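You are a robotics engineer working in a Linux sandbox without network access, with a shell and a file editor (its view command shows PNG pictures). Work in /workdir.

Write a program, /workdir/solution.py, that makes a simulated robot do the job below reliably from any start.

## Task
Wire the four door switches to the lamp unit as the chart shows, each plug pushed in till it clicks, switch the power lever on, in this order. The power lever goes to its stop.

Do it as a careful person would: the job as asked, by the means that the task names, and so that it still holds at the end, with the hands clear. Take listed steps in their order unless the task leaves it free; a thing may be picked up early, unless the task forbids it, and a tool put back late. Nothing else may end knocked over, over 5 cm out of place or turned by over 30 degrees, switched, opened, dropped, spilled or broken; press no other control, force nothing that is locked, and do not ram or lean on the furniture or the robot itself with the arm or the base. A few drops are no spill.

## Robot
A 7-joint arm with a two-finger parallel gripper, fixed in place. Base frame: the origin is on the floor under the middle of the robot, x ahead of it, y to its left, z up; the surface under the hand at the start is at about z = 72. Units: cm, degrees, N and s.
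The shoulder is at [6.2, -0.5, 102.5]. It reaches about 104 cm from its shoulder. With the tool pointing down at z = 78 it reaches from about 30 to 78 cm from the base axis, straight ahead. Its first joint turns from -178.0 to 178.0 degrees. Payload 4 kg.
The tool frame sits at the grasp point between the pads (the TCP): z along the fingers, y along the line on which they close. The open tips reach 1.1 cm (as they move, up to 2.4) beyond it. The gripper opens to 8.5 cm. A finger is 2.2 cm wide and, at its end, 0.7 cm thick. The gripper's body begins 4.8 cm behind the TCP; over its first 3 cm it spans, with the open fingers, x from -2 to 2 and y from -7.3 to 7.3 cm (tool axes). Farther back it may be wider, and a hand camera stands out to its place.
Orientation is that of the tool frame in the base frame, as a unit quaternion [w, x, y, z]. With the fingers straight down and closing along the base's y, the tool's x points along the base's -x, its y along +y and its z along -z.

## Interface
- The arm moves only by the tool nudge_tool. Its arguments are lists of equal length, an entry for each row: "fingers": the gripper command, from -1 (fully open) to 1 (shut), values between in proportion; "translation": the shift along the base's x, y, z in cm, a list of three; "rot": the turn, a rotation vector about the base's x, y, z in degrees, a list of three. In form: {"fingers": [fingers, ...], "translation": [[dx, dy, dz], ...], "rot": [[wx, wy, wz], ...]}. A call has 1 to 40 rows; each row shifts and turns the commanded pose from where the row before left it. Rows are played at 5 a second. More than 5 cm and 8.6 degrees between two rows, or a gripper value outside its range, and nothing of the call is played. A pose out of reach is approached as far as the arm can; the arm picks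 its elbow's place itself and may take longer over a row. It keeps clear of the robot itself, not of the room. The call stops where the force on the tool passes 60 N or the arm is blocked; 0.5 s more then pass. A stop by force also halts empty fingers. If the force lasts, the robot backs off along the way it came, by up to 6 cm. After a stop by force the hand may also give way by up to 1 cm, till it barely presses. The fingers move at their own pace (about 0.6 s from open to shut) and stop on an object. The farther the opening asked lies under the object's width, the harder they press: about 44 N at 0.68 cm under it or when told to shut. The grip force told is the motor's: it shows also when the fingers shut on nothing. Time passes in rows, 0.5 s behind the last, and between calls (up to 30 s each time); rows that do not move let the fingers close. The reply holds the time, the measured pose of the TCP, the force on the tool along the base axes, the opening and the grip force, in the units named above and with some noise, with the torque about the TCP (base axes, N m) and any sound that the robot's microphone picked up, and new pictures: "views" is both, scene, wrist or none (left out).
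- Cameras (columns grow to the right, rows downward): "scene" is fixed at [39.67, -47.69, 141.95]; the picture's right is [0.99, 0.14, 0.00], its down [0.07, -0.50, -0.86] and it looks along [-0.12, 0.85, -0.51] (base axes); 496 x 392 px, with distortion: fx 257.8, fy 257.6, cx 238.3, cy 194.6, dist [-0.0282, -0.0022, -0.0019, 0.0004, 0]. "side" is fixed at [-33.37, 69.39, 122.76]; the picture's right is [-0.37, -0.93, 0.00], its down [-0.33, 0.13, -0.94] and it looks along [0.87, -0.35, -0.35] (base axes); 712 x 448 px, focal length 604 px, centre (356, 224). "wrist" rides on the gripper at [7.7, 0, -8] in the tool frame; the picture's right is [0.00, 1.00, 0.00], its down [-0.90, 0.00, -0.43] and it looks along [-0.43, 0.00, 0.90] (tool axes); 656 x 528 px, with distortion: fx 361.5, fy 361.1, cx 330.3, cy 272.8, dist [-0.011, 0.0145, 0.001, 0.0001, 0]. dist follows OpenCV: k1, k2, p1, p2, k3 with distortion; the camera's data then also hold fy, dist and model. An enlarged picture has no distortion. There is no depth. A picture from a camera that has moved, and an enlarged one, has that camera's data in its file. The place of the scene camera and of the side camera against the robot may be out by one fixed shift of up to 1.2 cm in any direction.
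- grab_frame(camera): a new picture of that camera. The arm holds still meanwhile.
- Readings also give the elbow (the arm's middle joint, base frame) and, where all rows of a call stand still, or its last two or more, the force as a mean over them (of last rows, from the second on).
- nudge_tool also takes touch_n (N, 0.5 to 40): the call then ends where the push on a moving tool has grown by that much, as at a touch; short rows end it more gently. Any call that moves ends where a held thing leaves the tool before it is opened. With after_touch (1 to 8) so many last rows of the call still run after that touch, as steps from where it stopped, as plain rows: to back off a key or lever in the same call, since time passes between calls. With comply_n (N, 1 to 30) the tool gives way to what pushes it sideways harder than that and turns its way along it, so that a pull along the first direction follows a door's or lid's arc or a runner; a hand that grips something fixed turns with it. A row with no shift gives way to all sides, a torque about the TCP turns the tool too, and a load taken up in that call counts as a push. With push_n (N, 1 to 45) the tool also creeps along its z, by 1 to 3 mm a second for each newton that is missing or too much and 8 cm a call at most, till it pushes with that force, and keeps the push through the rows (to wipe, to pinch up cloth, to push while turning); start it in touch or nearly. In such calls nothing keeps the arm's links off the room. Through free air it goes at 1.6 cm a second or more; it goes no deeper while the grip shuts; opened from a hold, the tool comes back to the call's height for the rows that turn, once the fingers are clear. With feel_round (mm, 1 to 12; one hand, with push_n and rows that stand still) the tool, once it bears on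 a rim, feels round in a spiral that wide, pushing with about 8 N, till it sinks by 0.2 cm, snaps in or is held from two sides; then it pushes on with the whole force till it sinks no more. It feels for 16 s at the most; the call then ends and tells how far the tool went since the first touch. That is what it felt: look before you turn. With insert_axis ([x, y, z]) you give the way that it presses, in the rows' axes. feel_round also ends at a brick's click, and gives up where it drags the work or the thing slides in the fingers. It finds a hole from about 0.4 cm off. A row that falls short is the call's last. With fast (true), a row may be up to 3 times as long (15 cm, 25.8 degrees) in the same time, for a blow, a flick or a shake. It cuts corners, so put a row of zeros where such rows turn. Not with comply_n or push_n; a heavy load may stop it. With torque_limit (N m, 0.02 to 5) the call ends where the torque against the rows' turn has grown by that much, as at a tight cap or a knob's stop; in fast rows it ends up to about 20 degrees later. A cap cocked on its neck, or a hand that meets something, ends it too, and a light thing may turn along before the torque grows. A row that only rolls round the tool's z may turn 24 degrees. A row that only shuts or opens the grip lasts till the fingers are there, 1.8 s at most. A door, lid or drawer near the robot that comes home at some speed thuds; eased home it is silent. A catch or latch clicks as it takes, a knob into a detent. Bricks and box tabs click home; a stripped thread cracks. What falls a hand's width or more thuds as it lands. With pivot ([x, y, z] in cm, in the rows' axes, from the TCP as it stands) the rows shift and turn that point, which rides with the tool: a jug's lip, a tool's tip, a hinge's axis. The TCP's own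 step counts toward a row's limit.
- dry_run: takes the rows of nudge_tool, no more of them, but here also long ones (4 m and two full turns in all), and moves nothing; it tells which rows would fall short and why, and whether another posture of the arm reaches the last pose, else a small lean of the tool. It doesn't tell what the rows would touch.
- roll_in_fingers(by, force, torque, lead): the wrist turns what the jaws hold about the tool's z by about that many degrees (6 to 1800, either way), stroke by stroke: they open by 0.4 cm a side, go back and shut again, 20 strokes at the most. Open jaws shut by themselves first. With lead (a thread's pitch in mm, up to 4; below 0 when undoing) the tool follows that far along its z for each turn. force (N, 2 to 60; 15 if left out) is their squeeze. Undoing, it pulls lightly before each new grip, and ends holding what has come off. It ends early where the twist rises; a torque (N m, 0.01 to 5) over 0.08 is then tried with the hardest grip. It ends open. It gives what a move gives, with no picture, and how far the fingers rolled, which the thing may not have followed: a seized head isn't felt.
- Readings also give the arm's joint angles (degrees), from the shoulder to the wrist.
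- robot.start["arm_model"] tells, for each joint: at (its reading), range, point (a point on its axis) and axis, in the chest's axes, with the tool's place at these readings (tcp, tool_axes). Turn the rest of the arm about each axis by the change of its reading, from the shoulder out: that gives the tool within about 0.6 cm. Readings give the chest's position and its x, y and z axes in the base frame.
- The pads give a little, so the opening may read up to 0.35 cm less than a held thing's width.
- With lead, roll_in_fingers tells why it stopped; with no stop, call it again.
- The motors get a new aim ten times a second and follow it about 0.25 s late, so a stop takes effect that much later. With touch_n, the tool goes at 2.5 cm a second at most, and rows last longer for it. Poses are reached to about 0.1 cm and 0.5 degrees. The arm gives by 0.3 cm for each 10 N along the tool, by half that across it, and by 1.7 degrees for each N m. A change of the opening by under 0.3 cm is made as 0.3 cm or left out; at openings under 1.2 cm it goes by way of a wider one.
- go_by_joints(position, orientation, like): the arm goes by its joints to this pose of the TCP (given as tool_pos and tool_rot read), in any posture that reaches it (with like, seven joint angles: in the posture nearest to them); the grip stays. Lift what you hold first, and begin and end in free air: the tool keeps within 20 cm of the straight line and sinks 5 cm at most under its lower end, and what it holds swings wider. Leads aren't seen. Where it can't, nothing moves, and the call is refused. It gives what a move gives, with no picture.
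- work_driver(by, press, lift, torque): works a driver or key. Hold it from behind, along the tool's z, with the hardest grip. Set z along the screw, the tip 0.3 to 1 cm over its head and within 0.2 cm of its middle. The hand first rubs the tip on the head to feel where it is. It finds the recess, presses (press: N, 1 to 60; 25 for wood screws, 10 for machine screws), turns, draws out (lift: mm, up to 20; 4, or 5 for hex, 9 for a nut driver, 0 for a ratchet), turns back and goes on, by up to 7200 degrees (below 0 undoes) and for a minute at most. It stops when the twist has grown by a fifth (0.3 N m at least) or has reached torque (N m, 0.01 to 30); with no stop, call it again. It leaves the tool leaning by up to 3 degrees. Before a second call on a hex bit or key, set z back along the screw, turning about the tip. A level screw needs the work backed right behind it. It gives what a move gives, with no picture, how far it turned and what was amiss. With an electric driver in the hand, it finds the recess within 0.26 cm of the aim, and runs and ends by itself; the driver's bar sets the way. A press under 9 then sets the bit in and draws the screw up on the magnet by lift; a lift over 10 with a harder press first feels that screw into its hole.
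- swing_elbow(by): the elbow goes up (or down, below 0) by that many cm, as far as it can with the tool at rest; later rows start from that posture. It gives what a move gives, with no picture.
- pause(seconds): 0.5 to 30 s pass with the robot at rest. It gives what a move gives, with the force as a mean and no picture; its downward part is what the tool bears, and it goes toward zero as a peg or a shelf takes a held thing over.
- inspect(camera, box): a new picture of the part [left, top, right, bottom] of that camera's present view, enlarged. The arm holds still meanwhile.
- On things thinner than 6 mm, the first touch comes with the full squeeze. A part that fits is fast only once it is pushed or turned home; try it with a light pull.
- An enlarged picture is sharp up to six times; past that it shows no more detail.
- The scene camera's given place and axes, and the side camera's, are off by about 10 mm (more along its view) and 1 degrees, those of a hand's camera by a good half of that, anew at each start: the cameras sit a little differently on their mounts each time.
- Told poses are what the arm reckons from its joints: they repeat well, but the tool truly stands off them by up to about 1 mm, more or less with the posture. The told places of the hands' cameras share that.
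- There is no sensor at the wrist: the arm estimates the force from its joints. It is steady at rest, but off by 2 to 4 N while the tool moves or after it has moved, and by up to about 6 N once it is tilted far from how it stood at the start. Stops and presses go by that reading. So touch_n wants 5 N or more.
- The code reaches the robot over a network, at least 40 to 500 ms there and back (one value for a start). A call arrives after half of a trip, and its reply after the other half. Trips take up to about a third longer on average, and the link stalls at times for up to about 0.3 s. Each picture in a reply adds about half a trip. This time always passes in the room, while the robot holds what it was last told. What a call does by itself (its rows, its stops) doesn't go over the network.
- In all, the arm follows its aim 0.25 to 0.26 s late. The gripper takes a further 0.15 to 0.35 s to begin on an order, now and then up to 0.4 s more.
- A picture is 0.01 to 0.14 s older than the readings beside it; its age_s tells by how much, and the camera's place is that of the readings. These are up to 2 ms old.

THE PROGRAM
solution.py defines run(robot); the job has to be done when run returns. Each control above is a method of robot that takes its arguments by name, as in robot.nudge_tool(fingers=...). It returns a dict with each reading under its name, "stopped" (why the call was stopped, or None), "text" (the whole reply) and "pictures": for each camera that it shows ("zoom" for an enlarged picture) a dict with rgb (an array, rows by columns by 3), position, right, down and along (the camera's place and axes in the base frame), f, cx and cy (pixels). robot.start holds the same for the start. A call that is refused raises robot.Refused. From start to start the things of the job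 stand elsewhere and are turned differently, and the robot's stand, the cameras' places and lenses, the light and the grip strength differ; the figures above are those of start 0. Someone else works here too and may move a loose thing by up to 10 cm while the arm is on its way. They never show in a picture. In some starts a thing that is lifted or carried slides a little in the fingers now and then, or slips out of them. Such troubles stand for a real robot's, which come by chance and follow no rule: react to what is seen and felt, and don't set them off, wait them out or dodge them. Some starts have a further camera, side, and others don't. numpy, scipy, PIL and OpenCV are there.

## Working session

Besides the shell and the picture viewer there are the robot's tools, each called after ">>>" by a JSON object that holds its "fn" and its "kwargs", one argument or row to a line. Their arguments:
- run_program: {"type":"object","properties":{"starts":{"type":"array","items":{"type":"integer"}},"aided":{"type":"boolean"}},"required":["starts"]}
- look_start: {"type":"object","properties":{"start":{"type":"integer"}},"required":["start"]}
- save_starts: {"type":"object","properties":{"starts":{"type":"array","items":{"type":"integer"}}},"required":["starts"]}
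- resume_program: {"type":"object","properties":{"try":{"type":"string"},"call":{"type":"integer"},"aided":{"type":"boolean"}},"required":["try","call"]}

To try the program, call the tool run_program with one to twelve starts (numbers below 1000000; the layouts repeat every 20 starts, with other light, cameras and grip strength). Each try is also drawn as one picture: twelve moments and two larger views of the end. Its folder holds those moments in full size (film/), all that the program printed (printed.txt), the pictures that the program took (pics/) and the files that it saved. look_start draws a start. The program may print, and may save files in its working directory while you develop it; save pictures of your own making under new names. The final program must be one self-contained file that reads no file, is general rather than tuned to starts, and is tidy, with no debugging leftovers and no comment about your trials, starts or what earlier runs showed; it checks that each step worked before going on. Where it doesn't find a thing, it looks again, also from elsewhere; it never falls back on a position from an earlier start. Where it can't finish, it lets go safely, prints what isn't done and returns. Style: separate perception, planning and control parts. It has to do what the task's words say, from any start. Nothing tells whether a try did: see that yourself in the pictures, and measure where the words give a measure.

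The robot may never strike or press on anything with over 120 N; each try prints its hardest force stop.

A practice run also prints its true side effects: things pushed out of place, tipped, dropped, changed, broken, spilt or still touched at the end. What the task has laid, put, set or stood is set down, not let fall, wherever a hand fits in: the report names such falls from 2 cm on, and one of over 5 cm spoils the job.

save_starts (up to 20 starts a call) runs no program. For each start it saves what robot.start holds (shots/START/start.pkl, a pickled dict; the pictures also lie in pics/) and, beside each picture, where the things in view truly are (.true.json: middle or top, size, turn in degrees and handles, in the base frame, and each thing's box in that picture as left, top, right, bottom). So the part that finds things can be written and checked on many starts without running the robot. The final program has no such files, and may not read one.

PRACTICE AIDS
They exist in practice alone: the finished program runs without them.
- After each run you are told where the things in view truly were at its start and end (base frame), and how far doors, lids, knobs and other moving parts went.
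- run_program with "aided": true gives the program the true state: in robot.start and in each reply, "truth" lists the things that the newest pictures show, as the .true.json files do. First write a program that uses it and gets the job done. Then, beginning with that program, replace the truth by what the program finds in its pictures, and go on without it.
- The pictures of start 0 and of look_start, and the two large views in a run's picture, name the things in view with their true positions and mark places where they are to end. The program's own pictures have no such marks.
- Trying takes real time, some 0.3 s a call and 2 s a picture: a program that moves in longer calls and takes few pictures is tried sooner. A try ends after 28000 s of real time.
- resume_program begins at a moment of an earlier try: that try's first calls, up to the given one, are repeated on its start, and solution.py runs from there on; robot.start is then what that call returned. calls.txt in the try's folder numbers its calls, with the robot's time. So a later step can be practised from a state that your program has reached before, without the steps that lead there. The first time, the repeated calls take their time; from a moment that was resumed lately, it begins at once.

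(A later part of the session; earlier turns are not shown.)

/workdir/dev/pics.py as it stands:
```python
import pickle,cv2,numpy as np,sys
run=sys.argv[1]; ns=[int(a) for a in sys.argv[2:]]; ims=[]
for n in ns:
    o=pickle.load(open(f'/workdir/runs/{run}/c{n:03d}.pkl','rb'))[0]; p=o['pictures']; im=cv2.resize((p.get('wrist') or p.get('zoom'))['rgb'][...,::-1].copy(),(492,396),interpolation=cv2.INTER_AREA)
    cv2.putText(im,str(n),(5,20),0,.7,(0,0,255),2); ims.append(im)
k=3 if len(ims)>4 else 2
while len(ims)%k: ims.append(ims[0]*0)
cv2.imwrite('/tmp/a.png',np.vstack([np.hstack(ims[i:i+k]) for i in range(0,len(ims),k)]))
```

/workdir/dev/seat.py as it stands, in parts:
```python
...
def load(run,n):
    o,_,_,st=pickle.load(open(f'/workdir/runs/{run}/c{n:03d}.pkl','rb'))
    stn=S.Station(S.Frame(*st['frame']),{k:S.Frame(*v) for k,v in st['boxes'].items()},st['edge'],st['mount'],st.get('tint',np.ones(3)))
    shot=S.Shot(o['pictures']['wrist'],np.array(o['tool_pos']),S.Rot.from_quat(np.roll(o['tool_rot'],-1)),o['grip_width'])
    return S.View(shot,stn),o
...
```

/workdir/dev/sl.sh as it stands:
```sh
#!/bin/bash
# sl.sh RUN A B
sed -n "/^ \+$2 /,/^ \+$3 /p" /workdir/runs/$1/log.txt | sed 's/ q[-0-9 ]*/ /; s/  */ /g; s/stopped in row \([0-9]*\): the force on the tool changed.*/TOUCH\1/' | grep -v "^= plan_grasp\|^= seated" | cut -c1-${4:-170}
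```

```bash
cd /workdir; grep -n "heard" runs/040_start76/log.txt | sed 's/ q[-0-9 ]*/ /; s/  */ /g' | cut -c1-150; python3 - <<'E'
import pickle,glob,numpy as np
last=None
for f in sorted(glob.glob('runs/040_start76/c*.pkl')):
    o=pickle.load(open(f,'rb'))[0]
    for t in o.get('truth') or []:
        if t['name']=='white plug' and abs(t['centre'][2]-76.2)<.3 and t['centre'][0]<35:
            s=str({k:v for k,v in t.items() if k in('centre','yaw','tilt','foot_top_z','size')})
            if s!=last: print(f[-8:],s)
            last=s
print(t)
E
grep "F60\|passed 60\|60 N" runs/040_start915/log.txt | sed 's/ q[-0-9 ]*/ /; s/  */ /g' | cut -c1-200; cat runs/040_start915/printed.txt; python3 dev/pics.py 040_start76 98 140 208 246
```

```text
117: 78 t299.4 nudge27 [-5.98 -1.25 6.33] y0 p4.8 r-1 F[ 0 -3 0] w1.61 g24 {'touch_n': 32} ['heard: snap', 'stopped in row 23: the force on the tool c
146: 94 t345.8 nudge27 [-19.91 -1.31 6.18] y0 p7.3 r1 F[ 0 -4 1] w1.61 g24 {'touch_n': 32} ['heard: snap', 'stopped in row 21: the force on the tool c
182: 115 t451.7 nudge27 [-23.9 -1.26 6.07] y0 p5.6 r1 F[ 1 -5 2] w1.61 g24 {'touch_n': 32} ['heard: snap', 'stopped in row 23: the force on the tool c
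216: 136 t502.3 nudge27 [ 6.03 -1.43 6.04] y-0 p9.0 r-0 F[-1 -3 2] w1.61 g24 {'touch_n': 32} ['heard: snap', 'stopped in row 22: the force on the tool
252: 157 t623.1 nudge27 [-15.85 -1.49 6.49] y0 p10.9 r2 F[ 0 -4 1] w1.61 g24 {'touch_n': 32} ['heard: snap', 'stopped in row 25: the force on the tool
287: 177 t666.1 nudge17 [-16.03 -7.1 6.23] y0 p10.3 r-0 F[-1 0 1] w1.61 g24 {'touch_n': 30} ['heard: pop']
301: 187 t745.7 nudge27 [ 2. -1.36 5.99] y-0 p7.5 r-1 F[-1 -5 1] w1.61 g24 {'touch_n': 32} ['heard: snap', 'stopped in row 24: the force on the tool c
331: 204 t793.5 nudge27 [-15.92 -1.31 5.97] y-0 p7.2 r1 F[-1 -1 2] w1.61 g24 {'touch_n': 32} ['heard: snap', 'stopped in row 24: the force on the tool
364: 222 t898.9 nudge27 [-1.96 -1.42 6.1 ] y0 p8.5 r-1 F[ 0 -5 0] w1.61 g24 {'touch_n': 32} ['heard: snap', 'stopped in row 23: the force on the tool 
395: 240 t943.5 nudge27 [-27.89 -1.32 6.12] y-0 p7.9 r1 F[ 2 -5 1] w1.61 g24 {'touch_n': 32} ['heard: snap', 'stopped in row 23: the force on the tool
415: 249 t964.7 nudge33 [-0.55 2.35 11.37] y0 p-0.2 r0 F[-7 0 0] w0.0 g19 {'touch_n': 9} ['heard: click']
c098.pkl {'centre': [31.3, 45.5, 76.2], 'size': [1.6, 1.3, 3.8], 'yaw': -45.0, 'tilt': 89, 'foot_top_z': [75.5, 76.9]}
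c111.pkl {'centre': [31.2, 45.4, 76.2], 'size': [1.6, 1.3, 3.8], 'yaw': -47.0, 'tilt': 88, 'foot_top_z': [75.5, 77.0]}
c161.pkl {'centre': [31.2, 45.4, 76.2], 'size': [1.6, 1.3, 3.8], 'yaw': -47.0, 'tilt': 88, 'foot_top_z': [75.5, 76.9]}
{'name': 'scrap tray', 'centre': [64.3, 13.4, 74.0], 'size': [11.0, 16.0, 4.0], 'yaw': -45.0, 'tilt': 0, 'foot_top_z': [72.0, 76.0]}
real 888 cpu 72
```

View /tmp/a.png

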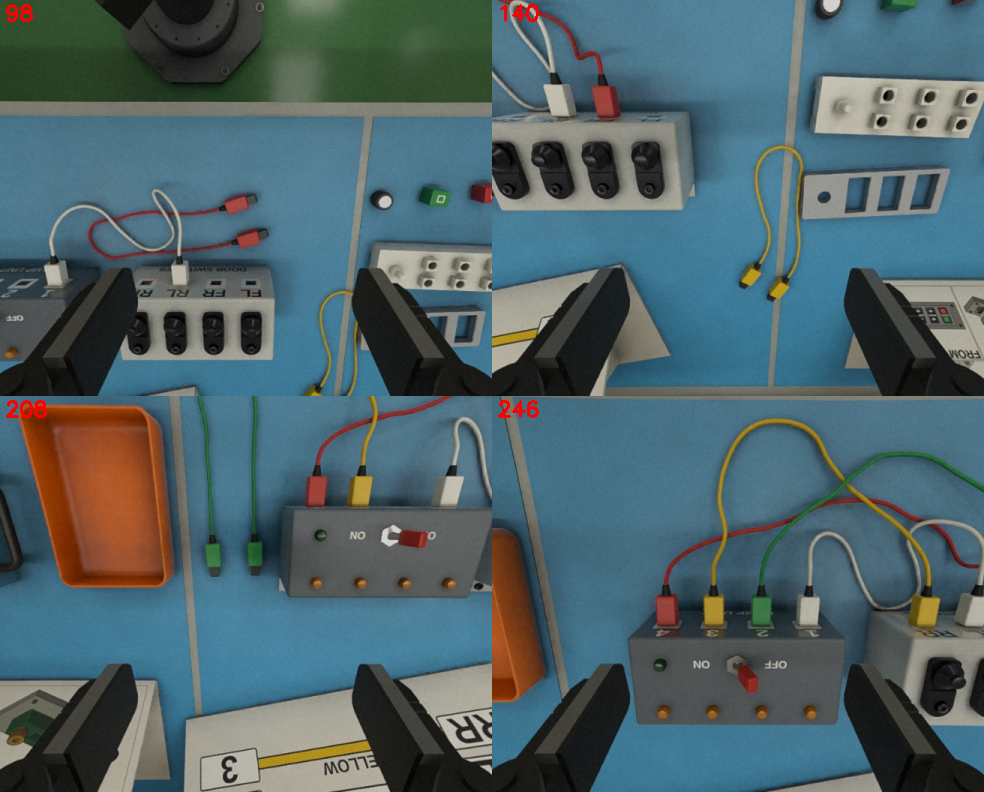

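```bash
cd /workdir; grep -n "stopped" runs/040_start915/log.txt | grep -v "changed by" | sed 's/ q[-0-9 ]*/ /; s/  */ /g' | cut -c1-220; grep -n "'[a-z]" runs/040_start915/log.txt | grep -v "changed by\|views" | grep "\[['\"]" | sed 's/ q[-0-9 ]*/ /; s/  */ /g' | cut -c1-220; dev/sl.sh 040_start915 76 128 190
```

```text
145: 95 t270.1 nudge3 [-16.04 -6.57 3.34] y85 p10.3 r0 F[1 0 2] w2.24 g0 ['stopped in row 1: the force on the tool passed its limit at ']
145: 95 t270.1 nudge3 [-16.04 -6.57 3.34] y85 p10.3 r0 F[1 0 2] w2.24 g0 ['stopped in row 1: the force on the tool passed its limit at ']
465: 275 t936.4 nudge33 [-0.47 2.32 11.45] y0 p0.1 r0 F[-4 1 0] w0.0 g22 {'touch_n': 9} ['heard: click']
 76 t224.7 nudge1 [-10.97 -10.86 23.55] y-0 p-10.1 r-0 F[0 2 0] w8.53 g0 {'views': 'wrist'} 
= search [Plug([-17.71 -10.96 0.65] y100 p0.0 r0 m0.78), Plug([-16.66 -7.06 0.65] y80 p0.0 r0 m0.75)] | true r[-17.88 -11.51 0.68] 34/90h1.6 r[-17.18 -6.24 0.68] -178/90h1.6
 77 t228.5 nudge1 [-10.97 -10.86 23.56] y-0 p-10.1 r-0 F[1 2 0] w8.53 g0 
 78 t229.9 nudge4 [ -5.62 -11. 36. ] y0 p-0.1 r0 F[0 2 0] w8.53 g0 
 79 t232.0 go_by0 [ -5.6 -10.97 35.99] y0 p-0.1 r0 F[1 2 0] w8.53 g0 
= choose_layout Layout([ 6.99 -11. ] t0) | true r[-17.88 -11.51 0.68] 34/90h1.6 r[-17.18 -6.24 0.68] -178/90h1.6
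> plug_in red Plug([-17.71 -10.96 0.65] y100 p0.0 r0 m0.78) Grasp(Pose([-16.91 -10.82 2.71] y100 p10 r0) o3.0) [door, 1] 
 80 t236.0 nudge15 [-16.93 -10.79 14.95] y100 p10.3 r0 F[0 1 1] w2.96 g0 
 81 t236.8 nudge1 [-16.92 -10.79 14.99] y100 p10.3 r0 F[0 1 1] w2.96 g0 {'views': 'wrist'} 
= refine_plug Plug([-17.71 -10.96 0.65] y99 p0.0 r0 m0.82) | true r[-17.88 -11.51 0.68] 34/90h1.6 r[-17.18 -6.24 0.68] -178/90h1.6
= between_fingers False | true r[-17.88 -11.51 0.68] 34/90h1.6 r[-17.18 -6.24 0.68] -178/90h1.6
 82 t238.6 nudge3 [-16.94 -10.81 8.72] y99 p9.9 r-0 F[0 2 2] w2.96 g0 
 83 t241.0 nudge5 [-16.88 -10.91 4.3 ] y99 p9.9 r-0 F[1 2 0] w2.96 g0 {'touch_n': 12} 
 84 t243.0 nudge7 [-16.92 -10.75 2.76] y99 p9.9 r-0 F[0 2 0] w2.96 g0 {'touch_n': 7} 
= lower_onto 0.05 
 85 t244.6 nudge3 [-16.92 -10.76 2.76] y99 p9.9 r-0 F[0 2 0] w1.32 g27 
= pick Hold([-0.44 0. 2.22] p9.9 r-0) | true r[-17.97 -10.47 0.68] 156/90h1.6 r[-17. -6.36 0.68] 157/90h1.6
 86 t246.2 nudge3 [-16.89 -10.76 2.66] y99 p9.9 r-0 F[0 2 0] w3.0 g0 
 87 t248.2 nudge7 [-16.85 -10.73 15.05] y99 p9.8 r-0 F[ 1 2 -1] w3.0 g0 
= plug_in False | true r[-17.74 -11.38 0.68] 52/90h1.6 r[-16.9 -6.15 0.68] 116/90h1.6
 88 t252.2 nudge16 [-11.11 -10.85 23.41] y0 p-10.0 r0 F[1 2 0] w8.53 g0 
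 89 t253.0 nudge1 [-11.12 -10.84 23.42] y0 p-10.0 r0 F[ 1 2 -1] w8.53 g0 {'views': 'wrist'} 
= search [Plug([-17.71 -10.96 0.65] y100 p0.0 r0 m0.78), Plug([-16.96 -6.46 0.65] y84 p0.0 r0 m0.75)] | true r[-17.74 -11.38 0.68] 52/90h1.6 r[-16.9 -6.15 0.68] 116/90h1.6
= choose_layout Layout([-27. -11.] t-50) | true r[-17.74 -11.38 0.68] 52/90h1.6 r[-16.9 -6.15 0.68] 116/90h1.6
> plug_in red Plug([-16.96 -6.46 0.65] y84 p0.0 r0 m0.75) Grasp(Pose([-16.15 -6.54 2.71] y84 p10 r0) o3.0) [lamp, 3] 
 90 t261.1 nudge13 [-16.09 -6.56 15.09] y84 p10.1 r0 F[ 0 2 -1] w3.08 g0 
 91 t261.9 nudge1 [-16.06 -6.55 15.06] y84 p10.0 r0 F[ 0 2 -1] w3.08 g0 {'views': 'wrist'} 
= refine_plug Plug([-16.98 -6.53 0.65] y86 p0.0 r0 m0.73) | true r[-17.74 -11.38 0.68] 52/90h1.6 r[-16.9 -6.15 0.68] 116/90h1.6
= between_fingers True | true r[-17.74 -11.38 0.68] 52/90h1.6 r[-16.9 -6.15 0.68] 116/90h1.6
 92 t263.6 nudge2 [-16.11 -6.65 9.04] y85 p10.2 r-0 F[-1 0 0] w3.08 g0 
 93 t265.9 nudge5 [-16.1 -6.54 4.66] y86 p10.1 r-0 F[1 2 2] w3.08 g0 {'touch_n': 12} 
 94 t268.0 nudge7 [-16.07 -6.57 3.01] y85 p10.1 r0 F[2 0 1] w3.08 g0 {'touch_n': 7} 
= lower_onto -0.05 
 95 t270.1 nudge3 [-16.04 -6.57 3.34] y85 p10.3 r0 F[1 0 2] w2.24 g0 ['stopped in row 1: the force on the tool passed its limit at ']
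 96 t271.5 nudge3 [-16.06 -6.56 3.21] y85 p10.4 r0 F[1 1 1] w3.0 g0 
 97 t273.3 nudge6 [-16.06 -6.57 15.03] y85 p10.4 r0 F[ 0 2 -1] w3.0 g0 
= pick None | true r[-17.83 -11.33 0.68] 50/90h1.6 r[-17.42 -5.87 0.68] 132/90h1.6
= plug_in False | true r[-17.83 -11.33 0.68] 50/90h1.6 r[-17.42 -5.87 0.68] 132/90h1.6
 98 t276.8 nudge14 [-11. -10.9 23.51] y0 p-10.1 r-0 F[1 2 0] w8.53 g0 
 99 t277.6 nudge1 [-11. -10.89 23.53] y0 p-10.1 r-0 F[1 2 0] w8.53 g0 {'views': 'wrist'} 
= search [Plug([-17.26 -6.31 0.65] y88 p0.0 r0 m0.82), Plug([-17.86 -10.81 0.65] y100 p0.0 r0 m0.79)] | true r[-17.83 -11.33 0.68] 50/90h1.6 r[-17.42 -5.87 0.68] 132/90h1.6
= choose_layout Layout([ -0.01 -11. ] t-50) | true r[-17.83 -11.33 0.68] 50/90h1.6 r[-17.42 -5.87 0.68] 132/90h1.6
> plug_in red Plug([-17.26 -6.31 0.65] y88 p0.0 r0 m0.82) Grasp(Pose([-16.45 -6.34 2.71] y88 p10 r0) o3.0) [door, 1] 
 100 t284.1 nudge14 [-16.41 -6.4 14.92] y88 p10.2 r0 F[ 0 1 -1] w2.96 g0 
 101 t284.9 nudge1 [-16.42 -6.41 14.95] y88 p10.2 r0 F[ 0 1 -1] w2.96 g0 {'views': 'wrist'} 
= refine_plug Plug([-17.3 -6.34 0.65] y87 p0.0 r0 m0.82) | true r[-17.83 -11.33 0.68] 50/90h1.6 r[-17.42 -5.87 0.68] 132/90h1.6
= between_fingers True | true r[-17.83 -11.33 0.68] 50/90h1.6 r[-17.42 -5.87 0.68] 132/90h1.6
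 102 t286.4 nudge2 [-16.46 -6.35 9.06] y87 p9.9 r-0 F[0 1 1] w3.0 g0 
 103 t288.8 nudge5 [-16.4 -6.41 4.63] y87 p9.8 r-0 F[0 2 0] w2.96 g0 {'touch_n': 12} 
 104 t290.8 nudge7 [-16.41 -6.43 3.04] y87 p10.3 r0 F[ 0 2 -1] w3.0 g0 {'touch_n': 7} 
= lower_onto -0.02 
 105 t292.6 nudge3 [-16.36 -6.2 3.64] y87 p10.3 r-0 F[1 2 4] w1.36 g27 
= pick Hold([-0.38 0. 3.11] p10.3 r-0) | true r[-17.78 -11.18 0.68] 74/90h1.6 r[-17.48 -5.96 0.88] 86/90h1.9
 106 t294.6 nudge3 [-16.35 -6.22 3.66] y87 p10.3 r-0 F[0 2 0] w3.04 g0 
 107 t296.4 nudge6 [-16.35 -6.43 14.5 ] y87 p10.3 r0 F[ 0 1 -1] w3.04 g0 
= plug_in False | true r[-17.94 -11.45 0.68] 44/90h1.6 r[-17.55 -5.36 0.68] 118/90h1.6
 108 t297.3 nudge1 [-16.35 -6.44 14.92] y87 p10.2 r0 F[-1 1 -1] w3.04 g0 
 109 t300.8 nudge14 [-11.05 -10.85 23.51] y-0 p-10.1 r-0 F[ 0 2 -1] w8.48 g0 
 110 t301.6 nudge1 [-11.08 -10.84 23.53] y0 p-10.1 r-0 F[ 0 2 -1] w8.48 g0 {'views': 'wrist'} 
= search [Plug([-17.86 -10.81 0.65] y100 p0.0 r0 m0.79), Plug([-17.56 -5.56 0.65] y88 p0.0 r0 m0.74)] | true r[-17.94 -11.45 0.68] 44/90h1.6 r[-17.55 -5.36 0.68] 118/90h1.6
> lay_out_anew red Plug([-17.86 -10.81 0.65] y100 p0.0 r0 m0.79) Grasp(Pose([-17.06 -10.67 2.71] y100 p10 r0) o3.0) [-17.56 -5.56 0.65]
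= choose_layout Layout([ 7.99 -11. ] t50) | true r[-17.94 -11.45 0.68] 44/90h1.6 r[-17.55 -5.36 0.68] 118/90h1.6
 111 t310.0 nudge16 [-17.04 -10.6 14.91] y100 p10.0 r0 F[0 1 0] w3.0 g0 
 112 t310.8 nudge1 [-17.02 -10.6 14.92] y100 p10.0 r0 F[0 1 0] w3.0 g0 {'views': 'wrist'} 
= refine_plug Plug([-17.78 -10.86 0.65] y100 p0.0 r0 m0.82) | true r[-17.94 -11.45 0.68] 44/90h1.6 r[-17.55 -5.36 0.68] 118/90h1.6
= between_fingers False | true r[-17.94 -11.45 0.68] 44/90h1.6 r[-17.55 -5.36 0.68] 118/90h1.6
 113 t312.7 nudge3 [-16.95 -10.79 8.76] y99 p10.1 r0 F[0 0 1] w3.0 g0 
 114 t315.1 nudge5 [-17.04 -10.72 4.29] y99 p9.9 r-0 F[0 1 2] w3.0 g0 {'touch_n': 12} 
 115 t317.1 nudge7 [-16.97 -10.75 2.67] y100 p10.1 r0 F[-1 1 0] w3.0 g0 {'touch_n': 7} 
= lower_onto -0.04 
 116 t318.7 nudge3 [-16.97 -10.76 2.66] y100 p10.1 r0 F[-1 1 0] w1.32 g27 
= pick Hold([-0.45 -0. 2.12] p10.1 r0) | true r[-18.95 -11.09 0.68] -83/90h1.6 r[-17.54 -5.38 0.68] 116/90h1.6
> carry [Pose([-17.06 -10.64 10.01] y100 p10 r0), Pose([-17.06 -10.63 13.01] y100 p10 r0), Pose([-18.71 -9.62 20.31] y98 p10 r0), Pose([-20.37 -8.6 27.61] y96 p10 r0)]
 117 t347.0 nudge40 [ -4.72 -12.65 49.59] y121 p3.6 r-10 F[0 1 1] w1.28 g27 {'touch_n': 14} 
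 118 t373.8 nudge40 [-27.31 -8.39 11.03] y64 p10.2 r0 F[-1 2 1] w1.32 g27 {'touch_n': 14} 
 119 t376.4 nudge9 [-24.05 -9.27 10.09] y-0 p10.0 r0 F[0 2 0] w1.32 g27 {'touch_n': 14} 
= carry True 
> lay_aside red Hold([-0.45 -0. 2.12] p10.1 r0) red 4.00
> carry [Pose([-24.04 -9.28 9.98] y-0 p10 r0), Pose([-26.15 -9.29 8.02] y5 p10 r0), Pose([-28.27 -9.31 6.05] y10 p10 r0), Pose([-28.41 -9.32 6.05] y0 p10 r0)]
 120 t380.0 nudge7 [-28.37 -9.33 6.06] y0 p10.5 r-0 F[ 0 0 -1] w1.32 g27 {'touch_n': 14} 
= carry True 
> put_down red Hold([-0.45 -0. 2.12] p10.1 r0)
 121 t381.3 nudge2 [-28.35 -9.29 4.14] y0 p10.0 r-0 F[1 0 0] w1.32 g27 {'touch_n': 12} 
 122 t382.9 nudge5 [-28.4 -9.37 2.67] y0 p9.9 r-0 F[-1 0 2] w1.32 g27 {'touch_n': 7} 
 123 t384.5 nudge3 [-28.41 -9.36 2.67] y0 p9.9 r-0 F[-1 1 0] w3.0 g0 
 124 t386.6 nudge7 [-28.4 -9.38 14.98] y0 p10.0 r-0 F[ 1 2 -1] w3.0 g0 
= put_down None | true r[-29.05 -8.57 0.48] 12/90h1.3 r[ 3.89 -10.59 0.48] -60/90h1.3
= lay_aside None | true r[-29.05 -8.57 0.48] 12/90h1.3 r[ 3.89 -10.59 0.48] -60/90h1.3
= lay_out_anew None | true r[-29.05 -8.57 0.48] 12/90h1.3 r[ 3.89 -10.59 0.48] -60/90h1.3
 125 t388.2 nudge4 [-27.37 -10.73 23.54] y-0 p-10.1 r-0 F[ 1 1 -1] w8.53 g0 
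 126 t389.0 nudge1 [-27.39 -10.75 23.52] y-0 p-10.2 r-0 F[1 1 0] w8.53 g0 {'views': 'wrist'} 
 127 t392.6 nudge6 [-10.96 -10.88 23.49] y-0 p-10.2 r0 F[0 2 0] w8.53 g0 
 128 t393.4 nudge1 [-11. -10.88 23.46] y-0 p-10.2 r-0 F[0 2 0] w8.53 g0 {'views': 'wrist'} 
```

>>> {"fn": "run_program", "kwargs": {
  "starts": [100,103,104,105,107,109,111,113,129,149,123,127],
  "aided": true
}}

```text
start 100: the program ran to its end; ended at 1009 s after 365 calls; force stops 0; side effects: none; picture: runs/041_start100/film.png
truly, at the start (base frame, cm): green test lead middle [64.9, 34.7, 72.2]; green plug middle [64.3, 46.6, 72.6], turned -9.0 degrees; green plug middle [68.9, 45.9, 72.6], turned -9.0 degrees; red test lead middle [38.9, 42.1, 72.2]; red plug middle [29.3, 49.2, 72.6], turned 52.0 degrees; red plug middle [30.6, 50.3, 72.6], turned 52.0 degrees; white test lead middle [34.1, 35.9, 72.2]; white plug middle [45.7, 33.1, 72.6], turned -121.0 degrees; white plug middle [43.6, 28.5, 72.6], turned -114.0 degrees; yellow test lead middle [35.8, 63.6, 72.3]; yellow plug middle [43.0, 68.2, 72.6], turned -29.0 degrees; yellow plug middle [47.0, 66.0, 72.6], turned -29.0 degrees; power lever middle [50.6, 37.4, 81.1], turned to -22.0 degrees (shut -22.0, open 22.0); round mirror knob middle [12.4, 59.7, 72.8], turned -45.0 degrees
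truly, at the end (base frame, cm): green test lead middle [32.3, 38.9, 74.0]; green plug middle [29.2, 54.7, 76.2], turned -45.0 degrees; green plug middle [47.6, 36.3, 76.2], turned -45.0 degrees; red test lead middle [37.1, 35.9, 74.0]; red plug middle [32.0, 51.8, 76.2], turned -45.0 degrees; red plug middle [53.3, 30.6, 76.2], turned -45.0 degrees; white test lead middle [38.0, 40.3, 73.5]; white plug middle [44.8, 39.1, 76.2], turned -45.0 degrees; white plug middle [34.9, 49.0, 76.2], turned -45.0 degrees; yellow test lead middle [36.6, 37.0, 74.8]; yellow plug middle [50.4, 33.4, 76.2], turned -45.0 degrees; yellow plug middle [37.7, 46.2, 76.2], turned -45.0 degrees; power lever middle [51.5, 36.4, 81.1], turned to 22.0 degrees (shut -22.0, open 22.0); scrap tray middle [67.9, 17.0, 74.0], turned -45.0 degrees; wiring chart middle [65.6, 71.4, 85.3], turned -43.0 degrees
truly, parts that move: power lever turns from -22 (shut) to 22 (open) degrees: -22 at the start, -22 to 22 on the way, 22 at the end
real 1038 cpu 94

start 103: the program ran to its end; ended at 708 s after 253 calls; force stops 0; side effects: none; picture: runs/041_start103/film.png
truly, at the start (base frame, cm): green test lead middle [61.0, 23.2, 72.3]; green plug middle [61.9, 34.9, 72.6], turned -40.0 degrees; green plug middle [65.5, 32.0, 72.6], turned -40.0 degrees; red test lead middle [20.7, 36.0, 72.2]; red plug middle [13.6, 45.6, 72.6], turned 26.0 degrees; red plug middle [17.7, 47.6, 72.6], turned 26.0 degrees; white test lead middle [37.6, 33.2, 72.2]; white plug middle [45.8, 24.2, 72.6], turned -159.0 degrees; white plug middle [41.5, 22.5, 72.6], turned -159.0 degrees; yellow test lead middle [30.4, 56.8, 72.2]; yellow plug middle [39.4, 63.3, 72.6], turned -51.0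 degrees; yellow plug middle [42.3, 59.7, 72.6], turned -51.0 degrees; power lever middle [50.6, 30.3, 81.1], turned to -22.0 degrees (shut -22.0, open 22.0); scrap tray middle [67.9, 9.9, 74.0], turned -45.0 degrees; wiring chart middle [70.7, 52.5, 85.3], turned -37.0 degrees
truly, at the end (base frame, cm): green test lead middle [33.1, 31.7, 74.4]; green plug middle [29.2, 47.6, 76.2], turned -45.0 degrees; green plug middle [47.6, 29.2, 76.2], turned -45.0 degrees; red test lead middle [37.2, 28.8, 73.9]; red plug middle [32.0, 44.8, 76.2], turned -45.0 degrees; red plug middle [53.2, 23.5, 76.2], turned -45.0 degrees; white test lead middle [38.2, 32.9, 73.5]; white plug middle [44.8, 32.0, 76.2], turned -45.0 degrees; white plug middle [34.9, 41.9, 76.2], turned -45.0 degrees; yellow test lead middle [35.7, 26.6, 74.0]; yellow plug middle [37.7, 39.1, 76.2], turned -45.0 degrees; yellow plug middle [50.4, 26.4, 76.2], turned -45.0 degrees; power lever middle [51.5, 29.3, 81.1], turned to 22.0 degrees (shut -22.0, open 22.0); wiring chart middle [70.7, 52.5, 85.3], turned -37.0 degrees; scrap tray middle [67.9, 9.9, 74.0], turned -45.0 degrees
truly, parts that move: power lever turns from -22 (shut) to 22 (open) degrees: -22 at the start, -22 to 22 on the way, 22 at the end
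real 823 cpu 61

start 104: the program ran to its end; ended at 953 s after 339 calls; force stops 0; side effects: none; picture: runs/041_start104/film.png
truly, at the start (base frame, cm): green test lead middle [45.4, 29.0, 72.2]; green plug middle [53.6, 38.0, 72.6], turned -62.0 degrees; green plug middle [55.8, 34.0, 72.6], turned -62.0 degrees; red test lead middle [29.9, 51.4, 72.2]; red plug middle [20.2, 56.6, 72.6], turned 67.0 degrees; red plug middle [22.0, 60.8, 72.6], turned 67.0 degrees; white test lead middle [30.3, 39.1, 72.2]; white plug middle [39.2, 31.2, 72.6], turned -143.0 degrees; white plug middle [35.6, 28.4, 72.6], turned -143.0 degrees; yellow test lead middle [16.8, 67.6, 72.2]; yellow plug middle [22.6, 78.1, 72.6], turned -40.0 degrees; yellow plug middle [26.1, 75.1, 72.6], turned -40.0 degrees; power lever middle [43.5, 44.5, 81.1], turned to -22.0 degrees (shut -22.0, open 22.0)
truly, at the end (base frame, cm): green test lead middle [25.2, 45.7, 74.6]; green plug middle [22.1, 61.7, 76.2], turned -45.0 degrees; green plug middle [40.5, 43.3, 76.2], turned -45.0 degrees; red test lead middle [30.4, 44.4, 74.9]; red plug middle [46.2, 37.7, 76.2], turned -45.0 degrees; red plug middle [25.0, 58.9, 76.2], turned -45.0 degrees; white test lead middle [24.7, 43.9, 73.5]; white plug middle [27.8, 56.1, 76.2], turned -45.0 degrees; white plug middle [37.7, 46.2, 76.2], turned -45.0 degrees; yellow test lead middle [29.4, 39.4, 74.0]; yellow plug middle [30.6, 53.2, 76.2], turned -45.0 degrees; yellow plug middle [43.4, 40.5, 76.2], turned -45.0 degrees; power lever middle [44.5, 43.5, 81.1], turned to 22.0 degrees (shut -22.0, open 22.0); scrap tray middle [60.8, 24.0, 74.0], turned -45.0 degrees; wiring chart middle [52.5, 77.2, 85.3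], turned -41.0 degrees
truly, parts that move: power lever turns from -22 (shut) to 22 (open) degrees: -22 at the start, -22 to 22 on the way, 22 at the end
real 1075 cpu 69

start 105: the program ran to its end; ended at 786 s after 275 calls; force stops 0; side effects: none; picture: runs/041_start105/film.png
truly, at the start (base frame, cm): green test lead middle [65.9, 27.1, 72.2]; green plug middle [70.4, 37.5, 72.6], turned -23.0 degrees; green plug middle [74.6, 35.7, 72.6], turned -23.0 degrees; red test lead middle [29.3, 45.1, 72.2]; red plug middle [24.5, 56.0, 72.6], turned 13.0 degrees; red plug middle [29.0, 57.0, 72.6], turned 13.0 degrees; white test lead middle [43.6, 31.9, 72.2]; white plug middle [52.8, 24.3, 72.6], turned -141.0 degrees; white plug middle [49.2, 21.4, 72.6], turned -141.0 degrees; yellow test lead middle [38.1, 69.9, 72.2]; yellow plug middle [44.1, 79.5, 72.6], turned -31.0 degrees; yellow plug middle [48.1, 77.1, 72.6], turned -31.0 degrees; power lever middle [54.1, 40.9, 81.1], turned to -22.0 degrees (shut -22.0, open 22.0)
truly, at the end (base frame, cm): green test lead middle [36.6, 43.7, 74.5]; green plug middle [51.1, 39.8, 76.2], turned -45.0 degrees; green plug middle [32.7, 58.2, 76.2], turned -45.0 degrees; red test lead middle [40.7, 39.4, 73.9]; red plug middle [35.6, 55.3, 76.2], turned -45.0 degrees; red plug middle [56.8, 34.1, 76.2], turned -45.0 degrees; white test lead middle [41.6, 43.6, 73.5]; white plug middle [48.3, 42.6, 76.2], turned -45.0 degrees; white plug middle [38.4, 52.5, 76.2], turned -45.0 degrees; yellow test lead middle [39.8, 38.0, 74.1]; yellow plug middle [41.2, 49.7, 76.2], turned -45.0 degrees; yellow plug middle [54.0, 37.0, 76.2], turned 135.0 degrees; power lever middle [55.1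, 40.0, 81.1], turned to 22.0 degrees (shut -22.0, open 22.0); wiring chart middle [70.4, 63.5, 85.3], turned -45.0 degrees; scrap tray middle [71.4, 20.5, 74.0], turned -45.0 degrees
truly, parts that move: power lever turns from -22 (shut) to 22 (open) degrees: -22 at the start, -22 to 22 on the way, 22 at the end
real 881 cpu 65

start 107: the program ran to its end; ended at 719 s after 261 calls; force stops 0; side effects: none; picture: runs/041_start107/film.png
truly, at the start (base frame, cm): green test lead middle [65.3, 34.9, 72.2]; green plug middle [73.8, 43.2, 72.6], turned -57.0 degrees; green plug middle [76.3, 39.4, 72.6], turned -57.0 degrees; red test lead middle [38.0, 50.6, 72.2]; red plug middle [26.0, 50.5, 72.6], turned 80.0 degrees; red plug middle [26.9, 55.0, 72.6], turned 80.0 degrees; white test lead middle [41.9, 42.1, 72.2]; white plug middle [53.8, 42.3, 72.6], turned -100.0 degrees; white plug middle [53.0, 37.7, 72.6], turned -100.0 degrees; yellow test lead middle [32.9, 72.1, 72.2]; yellow plug middle [43.0, 79.0, 72.6], turned -74.0 degrees; yellow plug middle [44.2, 74.5, 72.6], turned -74.0 degrees; power lever middle [57.7, 44.5, 81.1], turned to -22.0 degrees (shut -22.0, open 22.0)
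truly, at the end (base frame, cm): green test lead middle [39.2, 46.0, 74.0]; green plug middle [36.3, 61.7, 76.2], turned -45.0 degrees; green plug middle [54.7, 43.3, 76.2], turned -45.0 degrees; red test lead middle [44.2, 43.0, 73.9]; red plug middle [39.1, 58.9, 76.2], turned -45.0 degrees; red plug middle [60.3, 37.7, 76.2], turned -45.0 degrees; white test lead middle [45.2, 48.0, 73.5]; white plug middle [51.8, 46.2, 76.2], turned -45.0 degrees; white plug middle [41.9, 56.1, 76.2], turned -45.0 degrees; yellow test lead middle [43.9, 39.2, 73.8]; yellow plug middle [44.8, 53.2, 76.2], turned -45.0 degrees; yellow plug middle [57.5, 40.5, 76.2], turned -45.0 degrees; power lever middle [58.6, 43.5, 81.1], turned to 22.0 degrees (shut -22.0, open 22.0); scrap tray middle [75.0, 24.0, 74.0], turned -45.0 degrees; wiring chart middle [73.6, 75.9, 85.3], turned -47.0 degrees
truly, parts that move: power lever turns from -22 (shut) to 22 (open) degrees: -22 at the start, -22 to 22 on the way, 22 at the end
real 833 cpu 58

start 109: the program ran to its end; ended at 692 s after 246 calls; force stops 0; side effects: none; picture: runs/041_start109/film.png
truly, at the start (base frame, cm): green test lead middle [59.3, -11.4, 72.2]; green plug middle [71.4, -12.3, 72.6], turned -114.0 degrees; green plug middle [69.6, -16.5, 72.6], turned -114.0 degrees; red test lead middle [49.3, 14.7, 72.2]; red plug middle [47.5, 26.5, 72.6], turned -2.0 degrees; red plug middle [52.1, 26.4, 72.6], turned -2.0 degrees; white test lead middle [55.6, 12.0, 72.2]; white plug middle [58.8, 0.6, 72.6], turned -175.0 degrees; white plug middle [54.3, 0.2, 72.6], turned -175.0 degrees; yellow test lead middle [55.3, 33.1, 72.2]; yellow plug middle [65.1, 39.3, 72.6], turned -62.0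 degrees; yellow plug middle [67.3, 35.3, 72.6], turned -62.0 degrees; power lever middle [62.2, 0.7, 81.1], turned to -22.0 degrees (shut -22.0, open 22.0)
truly, at the end (base frame, cm): green test lead middle [50.3, 14.7, 74.1]; green plug middle [59.3, 28.0, 76.2], turned -90.0 degrees; green plug middle [59.3, 2.0, 76.2], turned -90.0 degrees; red test lead middle [51.6, 9.1, 74.0]; red plug middle [59.3, 24.0, 76.2], turned -90.0 degrees; red plug middle [59.3, -6.0, 76.2], turned -90.0 degrees; white test lead middle [55.2, 11.4, 73.6]; white plug middle [59.3, 6.0, 76.2], turned -90.0 degrees; white plug middle [59.3, 20.0, 76.2], turned -90.0 degrees; yellow test lead middle [48.8, 7.8, 73.9]; yellow plug middle [59.3, 16.0, 76.2], turned -90.0 degrees; yellow plug middle [59.3, -2.0, 76.2], turned -90.0 degrees; power lever middle [62.2, -0.7, 81.1], turned to 22.0 degrees (shut -22.0, open 22.0); wiring chart middle [92.2, 9.0, 85.3], turned -98.0 degrees; scrap tray middle [60.0, -26.0, 74.0], turned -90.0 degrees
truly, parts that move: power lever turns from -22 (shut) to 22 (open) degrees: -22 at the start, -22 to 22 on the way, 22 at the end
real 809 cpu 59

start 111: the program ran to its end; ended at 824 s after 297 calls; force stops 0; side effects: none; picture: runs/041_start111/film.png
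truly, at the start (base frame, cm): green test lead middle [50.8, 19.8, 72.2]; green plug middle [55.9, 30.5, 72.6], turned -37.0 degrees; green plug middle [59.6, 27.8, 72.6], turned -37.0 degrees; red test lead middle [26.6, 45.1, 72.2]; red plug middle [16.8, 51.4, 72.6], turned 53.0 degrees; red plug middle [19.6, 55.1, 72.6], turned 53.0 degrees; white test lead middle [26.4, 29.5, 72.2]; white plug middle [37.4, 24.9, 72.6], turned -124.0 degrees; white plug middle [34.9, 21.1, 72.6], turned -124.0 degrees; yellow test lead middle [11.4, 54.2, 72.2]; yellow plug middle [18.2, 62.6, 72.6], turned -32.0 degrees; yellow plug middle [22.1, 60.2, 72.6], turned -32.0 degrees; power lever middle [43.5, 37.4, 81.1], turned to -22.0 degrees (shut -22.0, open 22.0)
truly, at the end (base frame, cm): green test lead middle [26.2, 39.8, 74.6]; green plug middle [40.5, 36.3, 76.2], turned -45.0 degrees; green plug middle [22.1, 54.7, 76.2], turned -45.0 degrees; red test lead middle [30.4, 36.9, 74.5]; red plug middle [46.2, 30.6, 76.2], turned -45.0 degrees; red plug middle [25.0, 51.8, 76.2], turned -45.0 degrees; white test lead middle [31.2, 41.0, 73.3]; white plug middle [37.7, 39.1, 76.2], turned -45.0 degrees; white plug middle [27.8, 49.0, 76.2], turned -45.0 degrees; yellow test lead middle [28.4, 33.9, 74.0]; yellow plug middle [30.6, 46.2, 76.2], turned -45.0 degrees; yellow plug middle [43.3, 33.4, 76.2], turned -45.0 degrees; power lever middle [44.5, 36.4, 81.1], turned to 22.0 degrees (shut -22.0, open 22.0); scrap tray middle [60.8, 17.0, 74.0], turned -45.0 degrees; wiring chart middle [56.2, 67.4, 85.3], turned -48.0 degrees
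truly, parts that move: power lever turns from -22 (shut) to 22 (open) degrees: -22 at the start, -22 to 22 on the way, 22 at the end
real 903 cpu 64

start 113: the program ran to its end; ended at 1016 s after 341 calls; force stops 0; side effects: none; picture: runs/041_start113/film.png
truly, at the start (base frame, cm): green test lead middle [69.1, -12.4, 72.2]; green plug middle [81.3, -11.8, 72.6], turned -106.0 degrees; green plug middle [80.0, -16.2, 72.6], turned -106.0 degrees; red test lead middle [57.2, 19.5, 72.3]; red plug middle [53.9, 31.0, 72.6], turned 5.0 degrees; red plug middle [58.5, 31.4, 72.6], turned 5.0 degrees; white test lead middle [57.1, 4.8, 72.2]; white plug middle [56.8, -7.1, 72.6], turned 167.0 degrees; white plug middle [52.3, -6.1, 72.6], turned 167.0 degrees; yellow test lead middle [75.1, 39.2, 72.2]; yellow plug middle [87.2, 40.5, 72.6], turned -103.0 degrees; yellow plug middle [86.2, 36.0, 72.6], turned -103.0 degrees; power lever middle [67.2, 0.7, 81.1], turned to -22.0 degrees (shut -22.0, open 22.0)
truly, at the end (base frame, cm): green test lead middle [55.2, 14.6, 74.1]; green plug middle [64.3, 28.0, 76.1], turned -90.0 degrees; green plug middle [64.3, 2.0, 76.2], turned -90.0 degrees; red test lead middle [56.6, 8.9, 74.1]; red plug middle [64.3, 24.0, 76.2], turned -90.0 degrees; red plug middle [64.3, -6.0, 76.2], turned -90.0 degrees; white test lead middle [60.3, 11.4, 73.6]; white plug middle [64.3, 6.0, 76.2], turned -90.0 degrees; white plug middle [64.3, 20.0, 76.2], turned -90.0 degrees; yellow test lead middle [53.8, 6.7, 73.9]; yellow plug middle [64.3, 16.0, 76.2], turned -90.0 degrees; yellow plug middle [64.3, -2.0, 76.2], turned -90.0 degrees; power lever middle [67.2, -0.7, 81.1], turned to 22.0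 degrees (shut -22.0, open 22.0); scrap tray middle [65.0, -26.0, 74.0], turned -90.0 degrees; wiring chart middle [101.3, 13.4, 85.3], turned -94.0 degrees
truly, parts that move: power lever turns from -22 (shut) to 22 (open) degrees: -22 at the start, -22 to 22 on the way, 22 at the end
real 998 cpu 94

start 129: the program ran to its end; ended at 703 s after 249 calls; force stops 0; side effects: none; picture: runs/041_start129/film.png
truly, at the start (base frame, cm): green test lead middle [59.3, -11.4, 72.2]; green plug middle [71.4, -12.3, 72.6], turned -114.0 degrees; green plug middle [69.6, -16.5, 72.6], turned -114.0 degrees; red test lead middle [49.3, 14.7, 72.2]; red plug middle [47.5, 26.5, 72.6], turned -2.0 degrees; red plug middle [52.1, 26.4, 72.6], turned -2.0 degrees; white test lead middle [55.6, 12.0, 72.2]; white plug middle [58.8, 0.6, 72.6], turned -175.0 degrees; white plug middle [54.3, 0.2, 72.6], turned -175.0 degrees; yellow test lead middle [55.3, 33.1, 72.2]; yellow plug middle [65.1, 39.3, 72.6], turned -62.0 degrees; yellow plug middle [67.3, 35.3, 72.6], turned -62.0 degrees; power lever middle [62.2, 0.7, 81.1], turned to -22.0 degrees (shut -22.0, open 22.0)
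truly, at the end (base frame, cm): green test lead middle [50.3, 14.7, 74.2]; green plug middle [59.3, 28.0, 76.2], turned -90.0 degrees; green plug middle [59.3, 2.0, 76.2], turned -90.0 degrees; red test lead middle [51.7, 9.1, 74.0]; red plug middle [59.3, 24.0, 76.2], turned -90.0 degrees; red plug middle [59.3, -6.0, 76.2], turned -90.0 degrees; white test lead middle [55.2, 11.3, 73.6]; white plug middle [59.3, 6.0, 76.2], turned -90.0 degrees; white plug middle [59.3, 20.0, 76.2], turned -90.0 degrees; yellow test lead middle [48.8, 7.8, 73.9]; yellow plug middle [59.3, 16.0, 76.2], turned -90.0 degrees; yellow plug middle [59.3, -2.0, 76.2], turned -90.0 degrees; power lever middle [62.2, -0.7, 81.1], turned to 22.0 degrees (shut -22.0, open 22.0); wiring chart middle [92.2, 9.0, 85.3], turned -98.0 degrees; scrap tray middle [60.0, -26.0, 74.0], turned -90.0 degrees
truly, parts that move: power lever turns from -22 (shut) to 22 (open) degrees: -22 at the start, -22 to 22 on the way, 22 at the end
real 786 cpu 57

start 149: the program ran to its end; ended at 706 s after 250 calls; force stops 0; side effects: none; picture: runs/041_start149/film.png
truly, at the start (base frame, cm): green test lead middle [59.3, -11.4, 72.2]; green plug middle [71.4, -12.3, 72.6], turned -114.0 degrees; green plug middle [69.6, -16.5, 72.6], turned -114.0 degrees; red test lead middle [49.3, 14.7, 72.2]; red plug middle [47.5, 26.5, 72.6], turned -2.0 degrees; red plug middle [52.1, 26.4, 72.6], turned -2.0 degrees; white test lead middle [55.6, 12.0, 72.2]; white plug middle [58.8, 0.6, 72.6], turned -175.0 degrees; white plug middle [54.3, 0.2, 72.6], turned -175.0 degrees; yellow test lead middle [55.3, 33.1, 72.2]; yellow plug middle [65.1, 39.3, 72.6], turned -62.0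 degrees; yellow plug middle [67.3, 35.3, 72.6], turned -62.0 degrees; power lever middle [62.2, 0.7, 81.1], turned to -22.0 degrees (shut -22.0, open 22.0); round mirror knob middle [51.0, 43.5, 72.8], turned -90.0 degrees; green unlock button middle [50.5, 49.5, 73.0], turned -96.0 degrees
truly, at the end (base frame, cm): green test lead middle [50.2, 14.5, 74.3]; green plug middle [59.3, 28.0, 76.2], turned -90.0 degrees; green plug middle [59.3, 2.0, 76.2], turned -90.0 degrees; red test lead middle [52.0, 9.4, 74.3]; red plug middle [59.3, -6.0, 76.2], turned -90.0 degrees; red plug middle [59.3, 24.0, 76.2], turned -90.0 degrees; white test lead middle [55.3, 11.4, 73.5]; white plug middle [59.3, 6.0, 76.2], turned -90.0 degrees; white plug middle [59.3, 20.0, 76.2], turned -90.0 degrees; yellow test lead middle [48.8, 7.8, 73.9]; yellow plug middle [59.3, 16.0, 76.2], turned -90.0 degrees; yellow plug middle [59.3, -2.0, 76.2], turned -90.0 degrees; power lever middle [62.2, -0.7, 81.1], turned to 22.0 degrees (shut -22.0, open 22.0); wiring chart middle [92.2, 9.0, 85.3], turned -98.0 degrees; scrap tray middle [60.0, -26.0, 74.0], turned -90.0 degrees
truly, parts that move: power lever turns from -22 (shut) to 22 (open) degrees: -22 at the start, -22 to 22 on the way, 22 at the end
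real 810 cpu 59

start 123: the program ran to its end; ended at 1076 s after 433 calls; force stops 0; side effects: none; picture: runs/041_start123/film.png
truly, at the start (base frame, cm): green test lead middle [61.0, 23.2, 72.3]; green plug middle [61.9, 34.9, 72.6], turned -40.0 degrees; green plug middle [65.5, 32.0, 72.6], turned -40.0 degrees; red test lead middle [20.7, 36.0, 72.2]; red plug middle [13.6, 45.6, 72.6], turned 26.0 degrees; red plug middle [17.7, 47.6, 72.6], turned 26.0 degrees; white test lead middle [37.6, 33.2, 72.2]; white plug middle [45.8, 24.2, 72.6], turned -159.0 degrees; white plug middle [41.5, 22.5, 72.6], turned -159.0 degrees; yellow test lead middle [30.4, 56.8, 72.2]; yellow plug middle [39.4, 63.3, 72.6], turned -51.0 degrees; yellow plug middle [42.3, 59.7, 72.6], turned -51.0 degrees; power lever middle [50.6, 30.3, 81.1], turned to -22.0 degrees (shut -22.0, open 22.0)
truly, at the end (base frame, cm): green test lead middle [33.1, 31.7, 74.3]; green plug middle [29.2, 47.6, 76.2], turned -45.0 degrees; green plug middle [47.6, 29.2, 76.2], turned -45.0 degrees; red test lead middle [37.2, 28.8, 73.9]; red plug middle [32.0, 44.7, 76.2], turned -45.0 degrees; red plug middle [53.2, 23.5, 76.2], turned -45.0 degrees; white test lead middle [38.2, 32.9, 73.5]; white plug middle [44.8, 32.0, 76.2], turned -45.0 degrees; white plug middle [34.9, 41.9, 76.2], turned -45.0 degrees; yellow test lead middle [35.8, 26.4, 74.0]; yellow plug middle [37.7, 39.1, 76.2], turned -45.0 degrees; yellow plug middle [50.4, 26.4, 76.2], turned -45.0 degrees; power lever middle [51.5, 29.3, 81.1], turned to 22.0 degrees (shut -22.0, open 22.0); wiring chart middle [70.7, 52.5, 85.3], turned -37.0 degrees; scrap tray middle [67.9, 9.9, 74.0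], turned -45.0 degrees
truly, parts that move: power lever turns from -22 (shut) to 22 (open) degrees: -22 at the start, -22 to 22 on the way, 22 at the end
real 1286 cpu 70

start 127: the program ran to its end; ended at 765 s after 258 calls; force stops 0; side effects: none; picture: runs/041_start127/film.png
truly, at the start (base frame, cm): green test lead middle [65.3, 34.9, 72.2]; green plug middle [73.8, 43.2, 72.6], turned -57.0 degrees; green plug middle [76.3, 39.4, 72.6], turned -57.0 degrees; red test lead middle [38.0, 50.6, 72.2]; red plug middle [26.0, 50.5, 72.6], turned 80.0 degrees; red plug middle [26.9, 55.0, 72.6], turned 80.0 degrees; white test lead middle [41.9, 42.1, 72.2]; white plug middle [53.8, 42.3, 72.6], turned -100.0 degrees; white plug middle [53.0, 37.7, 72.6], turned -100.0 degrees; yellow test lead middle [32.9, 72.1, 72.2]; yellow plug middle [43.0, 79.0, 72.6], turned -74.0 degrees; yellow plug middle [44.2, 74.5, 72.6], turned -74.0 degrees; power lever middle [57.7, 44.5, 81.1], turned to -22.0 degrees (shut -22.0, open 22.0)
truly, at the end (base frame, cm): green test lead middle [39.2, 46.0, 74.1]; green plug middle [36.3, 61.7, 76.2], turned -45.0 degrees; green plug middle [54.7, 43.3, 76.2], turned -45.0 degrees; red test lead middle [44.2, 43.0, 74.0]; red plug middle [39.1, 58.9, 76.2], turned -45.0 degrees; red plug middle [60.3, 37.7, 76.2], turned -45.0 degrees; white test lead middle [45.1, 48.0, 73.6]; white plug middle [51.8, 46.2, 76.2], turned -45.0 degrees; white plug middle [41.9, 56.1, 76.2], turned -45.0 degrees; yellow test lead middle [43.9, 39.2, 73.8]; yellow plug middle [44.8, 53.2, 76.2], turned -45.0 degrees; yellow plug middle [57.5, 40.5, 76.2], turned -45.0 degrees; power lever middle [58.6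, 43.5, 81.1], turned to 22.0 degrees (shut -22.0, open 22.0); scrap tray middle [75.0, 24.0, 74.0], turned -45.0 degrees; wiring chart middle [73.6, 75.9, 85.3], turned -47.0 degrees
truly, parts that move: power lever turns from -22 (shut) to 22 (open) degrees: -22 at the start, -22 to 22 on the way, 22 at the end
real 833 cpu 62
```

```bash
cd /workdir; cp -r src dev/src_24of24; python3 dev/summ.py $(ls runs | grep ^041) | sed 's/\[(\[[^L]*m[01]\.[0-9])\]//; s/! DRY [^ ]*/DRY/g; s/ J@[0-9]*//g; s/ DRY//g; s/ plan_grasp:NO@[0-9]*/ ng/g' | grep -v "IN[a-z0-9]*\( held[^ ]*\)\? OK\( check_sockets@[0-9]*\)\?$" | grep -v '^$' | cut -c1-200
```

```text
##### 041_start100
 roll-14 move_aside@39 pick:NO@46
64 t209  roll-14 move_aside@64 pick:NO@74
76 t261  ng ng red Drag([-10.0 -4.2 0.] y89 by [3.0 -8.4 0.])
91 t295  roll-14 move_aside@91 lay_aside@100 put_down@101
107 t334 
193 t648  ng ng yellow Drag([-22.5 15.2 0.] y161 by [15.7 -2.7 0.])
228 t792  yellow INlamp2 probes2 OK
##### 041_start103
##### 041_start104
 roll-8 ng ng roll-8 move_aside@38 lay_aside@44 put_down@45
54 t167  ng ng red Drag([-20.7 -3.2 0.] y-142 by [4.1 -11.2 0.])
69 t195  move_aside@69 lay_aside@78 put_down@79
85 t241 
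106 t347  ng start_over@106 L([10.9 -11.] t0) POP@114
204 t745  yellow INlamp2 between_fingers@209 heldp4.5r0 OK
##### 041_start105
125 t407  ng ng yellow Drag([-35.4 7.4 0.] y175 by [-0. -21. 0.])
##### 041_start107
 REACH@2
108 t351  ng ng yellow Drag([-36.2 -0.4 0.] y157 by [13.5 -16.0 0.])
126 t388  roll-14 roll-8 L([12.9 -11.] t0) yellow INdoor3 heldp0.4r4 probes2 OK
##### 041_start109
##### 041_start111
 ng ng ng move_aside@30 lay_aside@36 put_down@37
43 t116  ng ng red Drag([-22.6 -2.7 0.] y-131 by [3.0 -8.4 0.])
58 t149  move_aside@58 lay_aside@64 put_down@65
71 t179 
##### 041_start113
114 t439  ng roll14 L([12.9 -11.] t0) yellow INdoor3 ! NOPOSTURE pick:NO@114 plug_in:NO@114
118 t456  ng roll14 L([-31. -11.] t0) yellow INlamp2 ! NOPOSTURE pick:NO@118 plug_in:NO@118
122 t473  ng yellow Drag([-41.9 5.7 0.] y179 by [13.5 -16.0 0.])
137 t512  ng ng yellow Drag([-29.0 -3.3 0.] y-144 by [-7.7 -9.1 0.])
   x 3
##### 041_start123
35 t87  roll8 L([11.0 -11.] t0) white INdoor2 heldp3.4r-2 insert:NO@68 probes5 heldp3.8r1 probes2 OK
83 t226  white INlamp0 probes2 OK
130 t396  red INlamp3 probes2 OK
175 t569  yellow INlamp2 probes2 OK
200 t624  L([-33. -11.] t0) green INlamp1 heldp5.2r3 insert:NO@232 probes5 heldp6.0r-4 insert:NO@256 probes5 lay_aside@256 put_down@257 plug_in:NO@261
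263 t804  L([-33. -11.] t0) green INlamp1 heldp-6.0r2 probes2 OK
286 t900  green INdoor0 heldp-1.5r4 insert:NO@316 probes5 insert:NO@341 probes5 lay_aside@341 put_down@342 plug_in:NO@346
##### 041_start127
108 t377  ng ng yellow Drag([-36.3 -0.4 0.] y157 by [13.5 -16.0 0.])
##### 041_start129
104 t351  red INlamp3 probes2 OK
##### 041_start149
```

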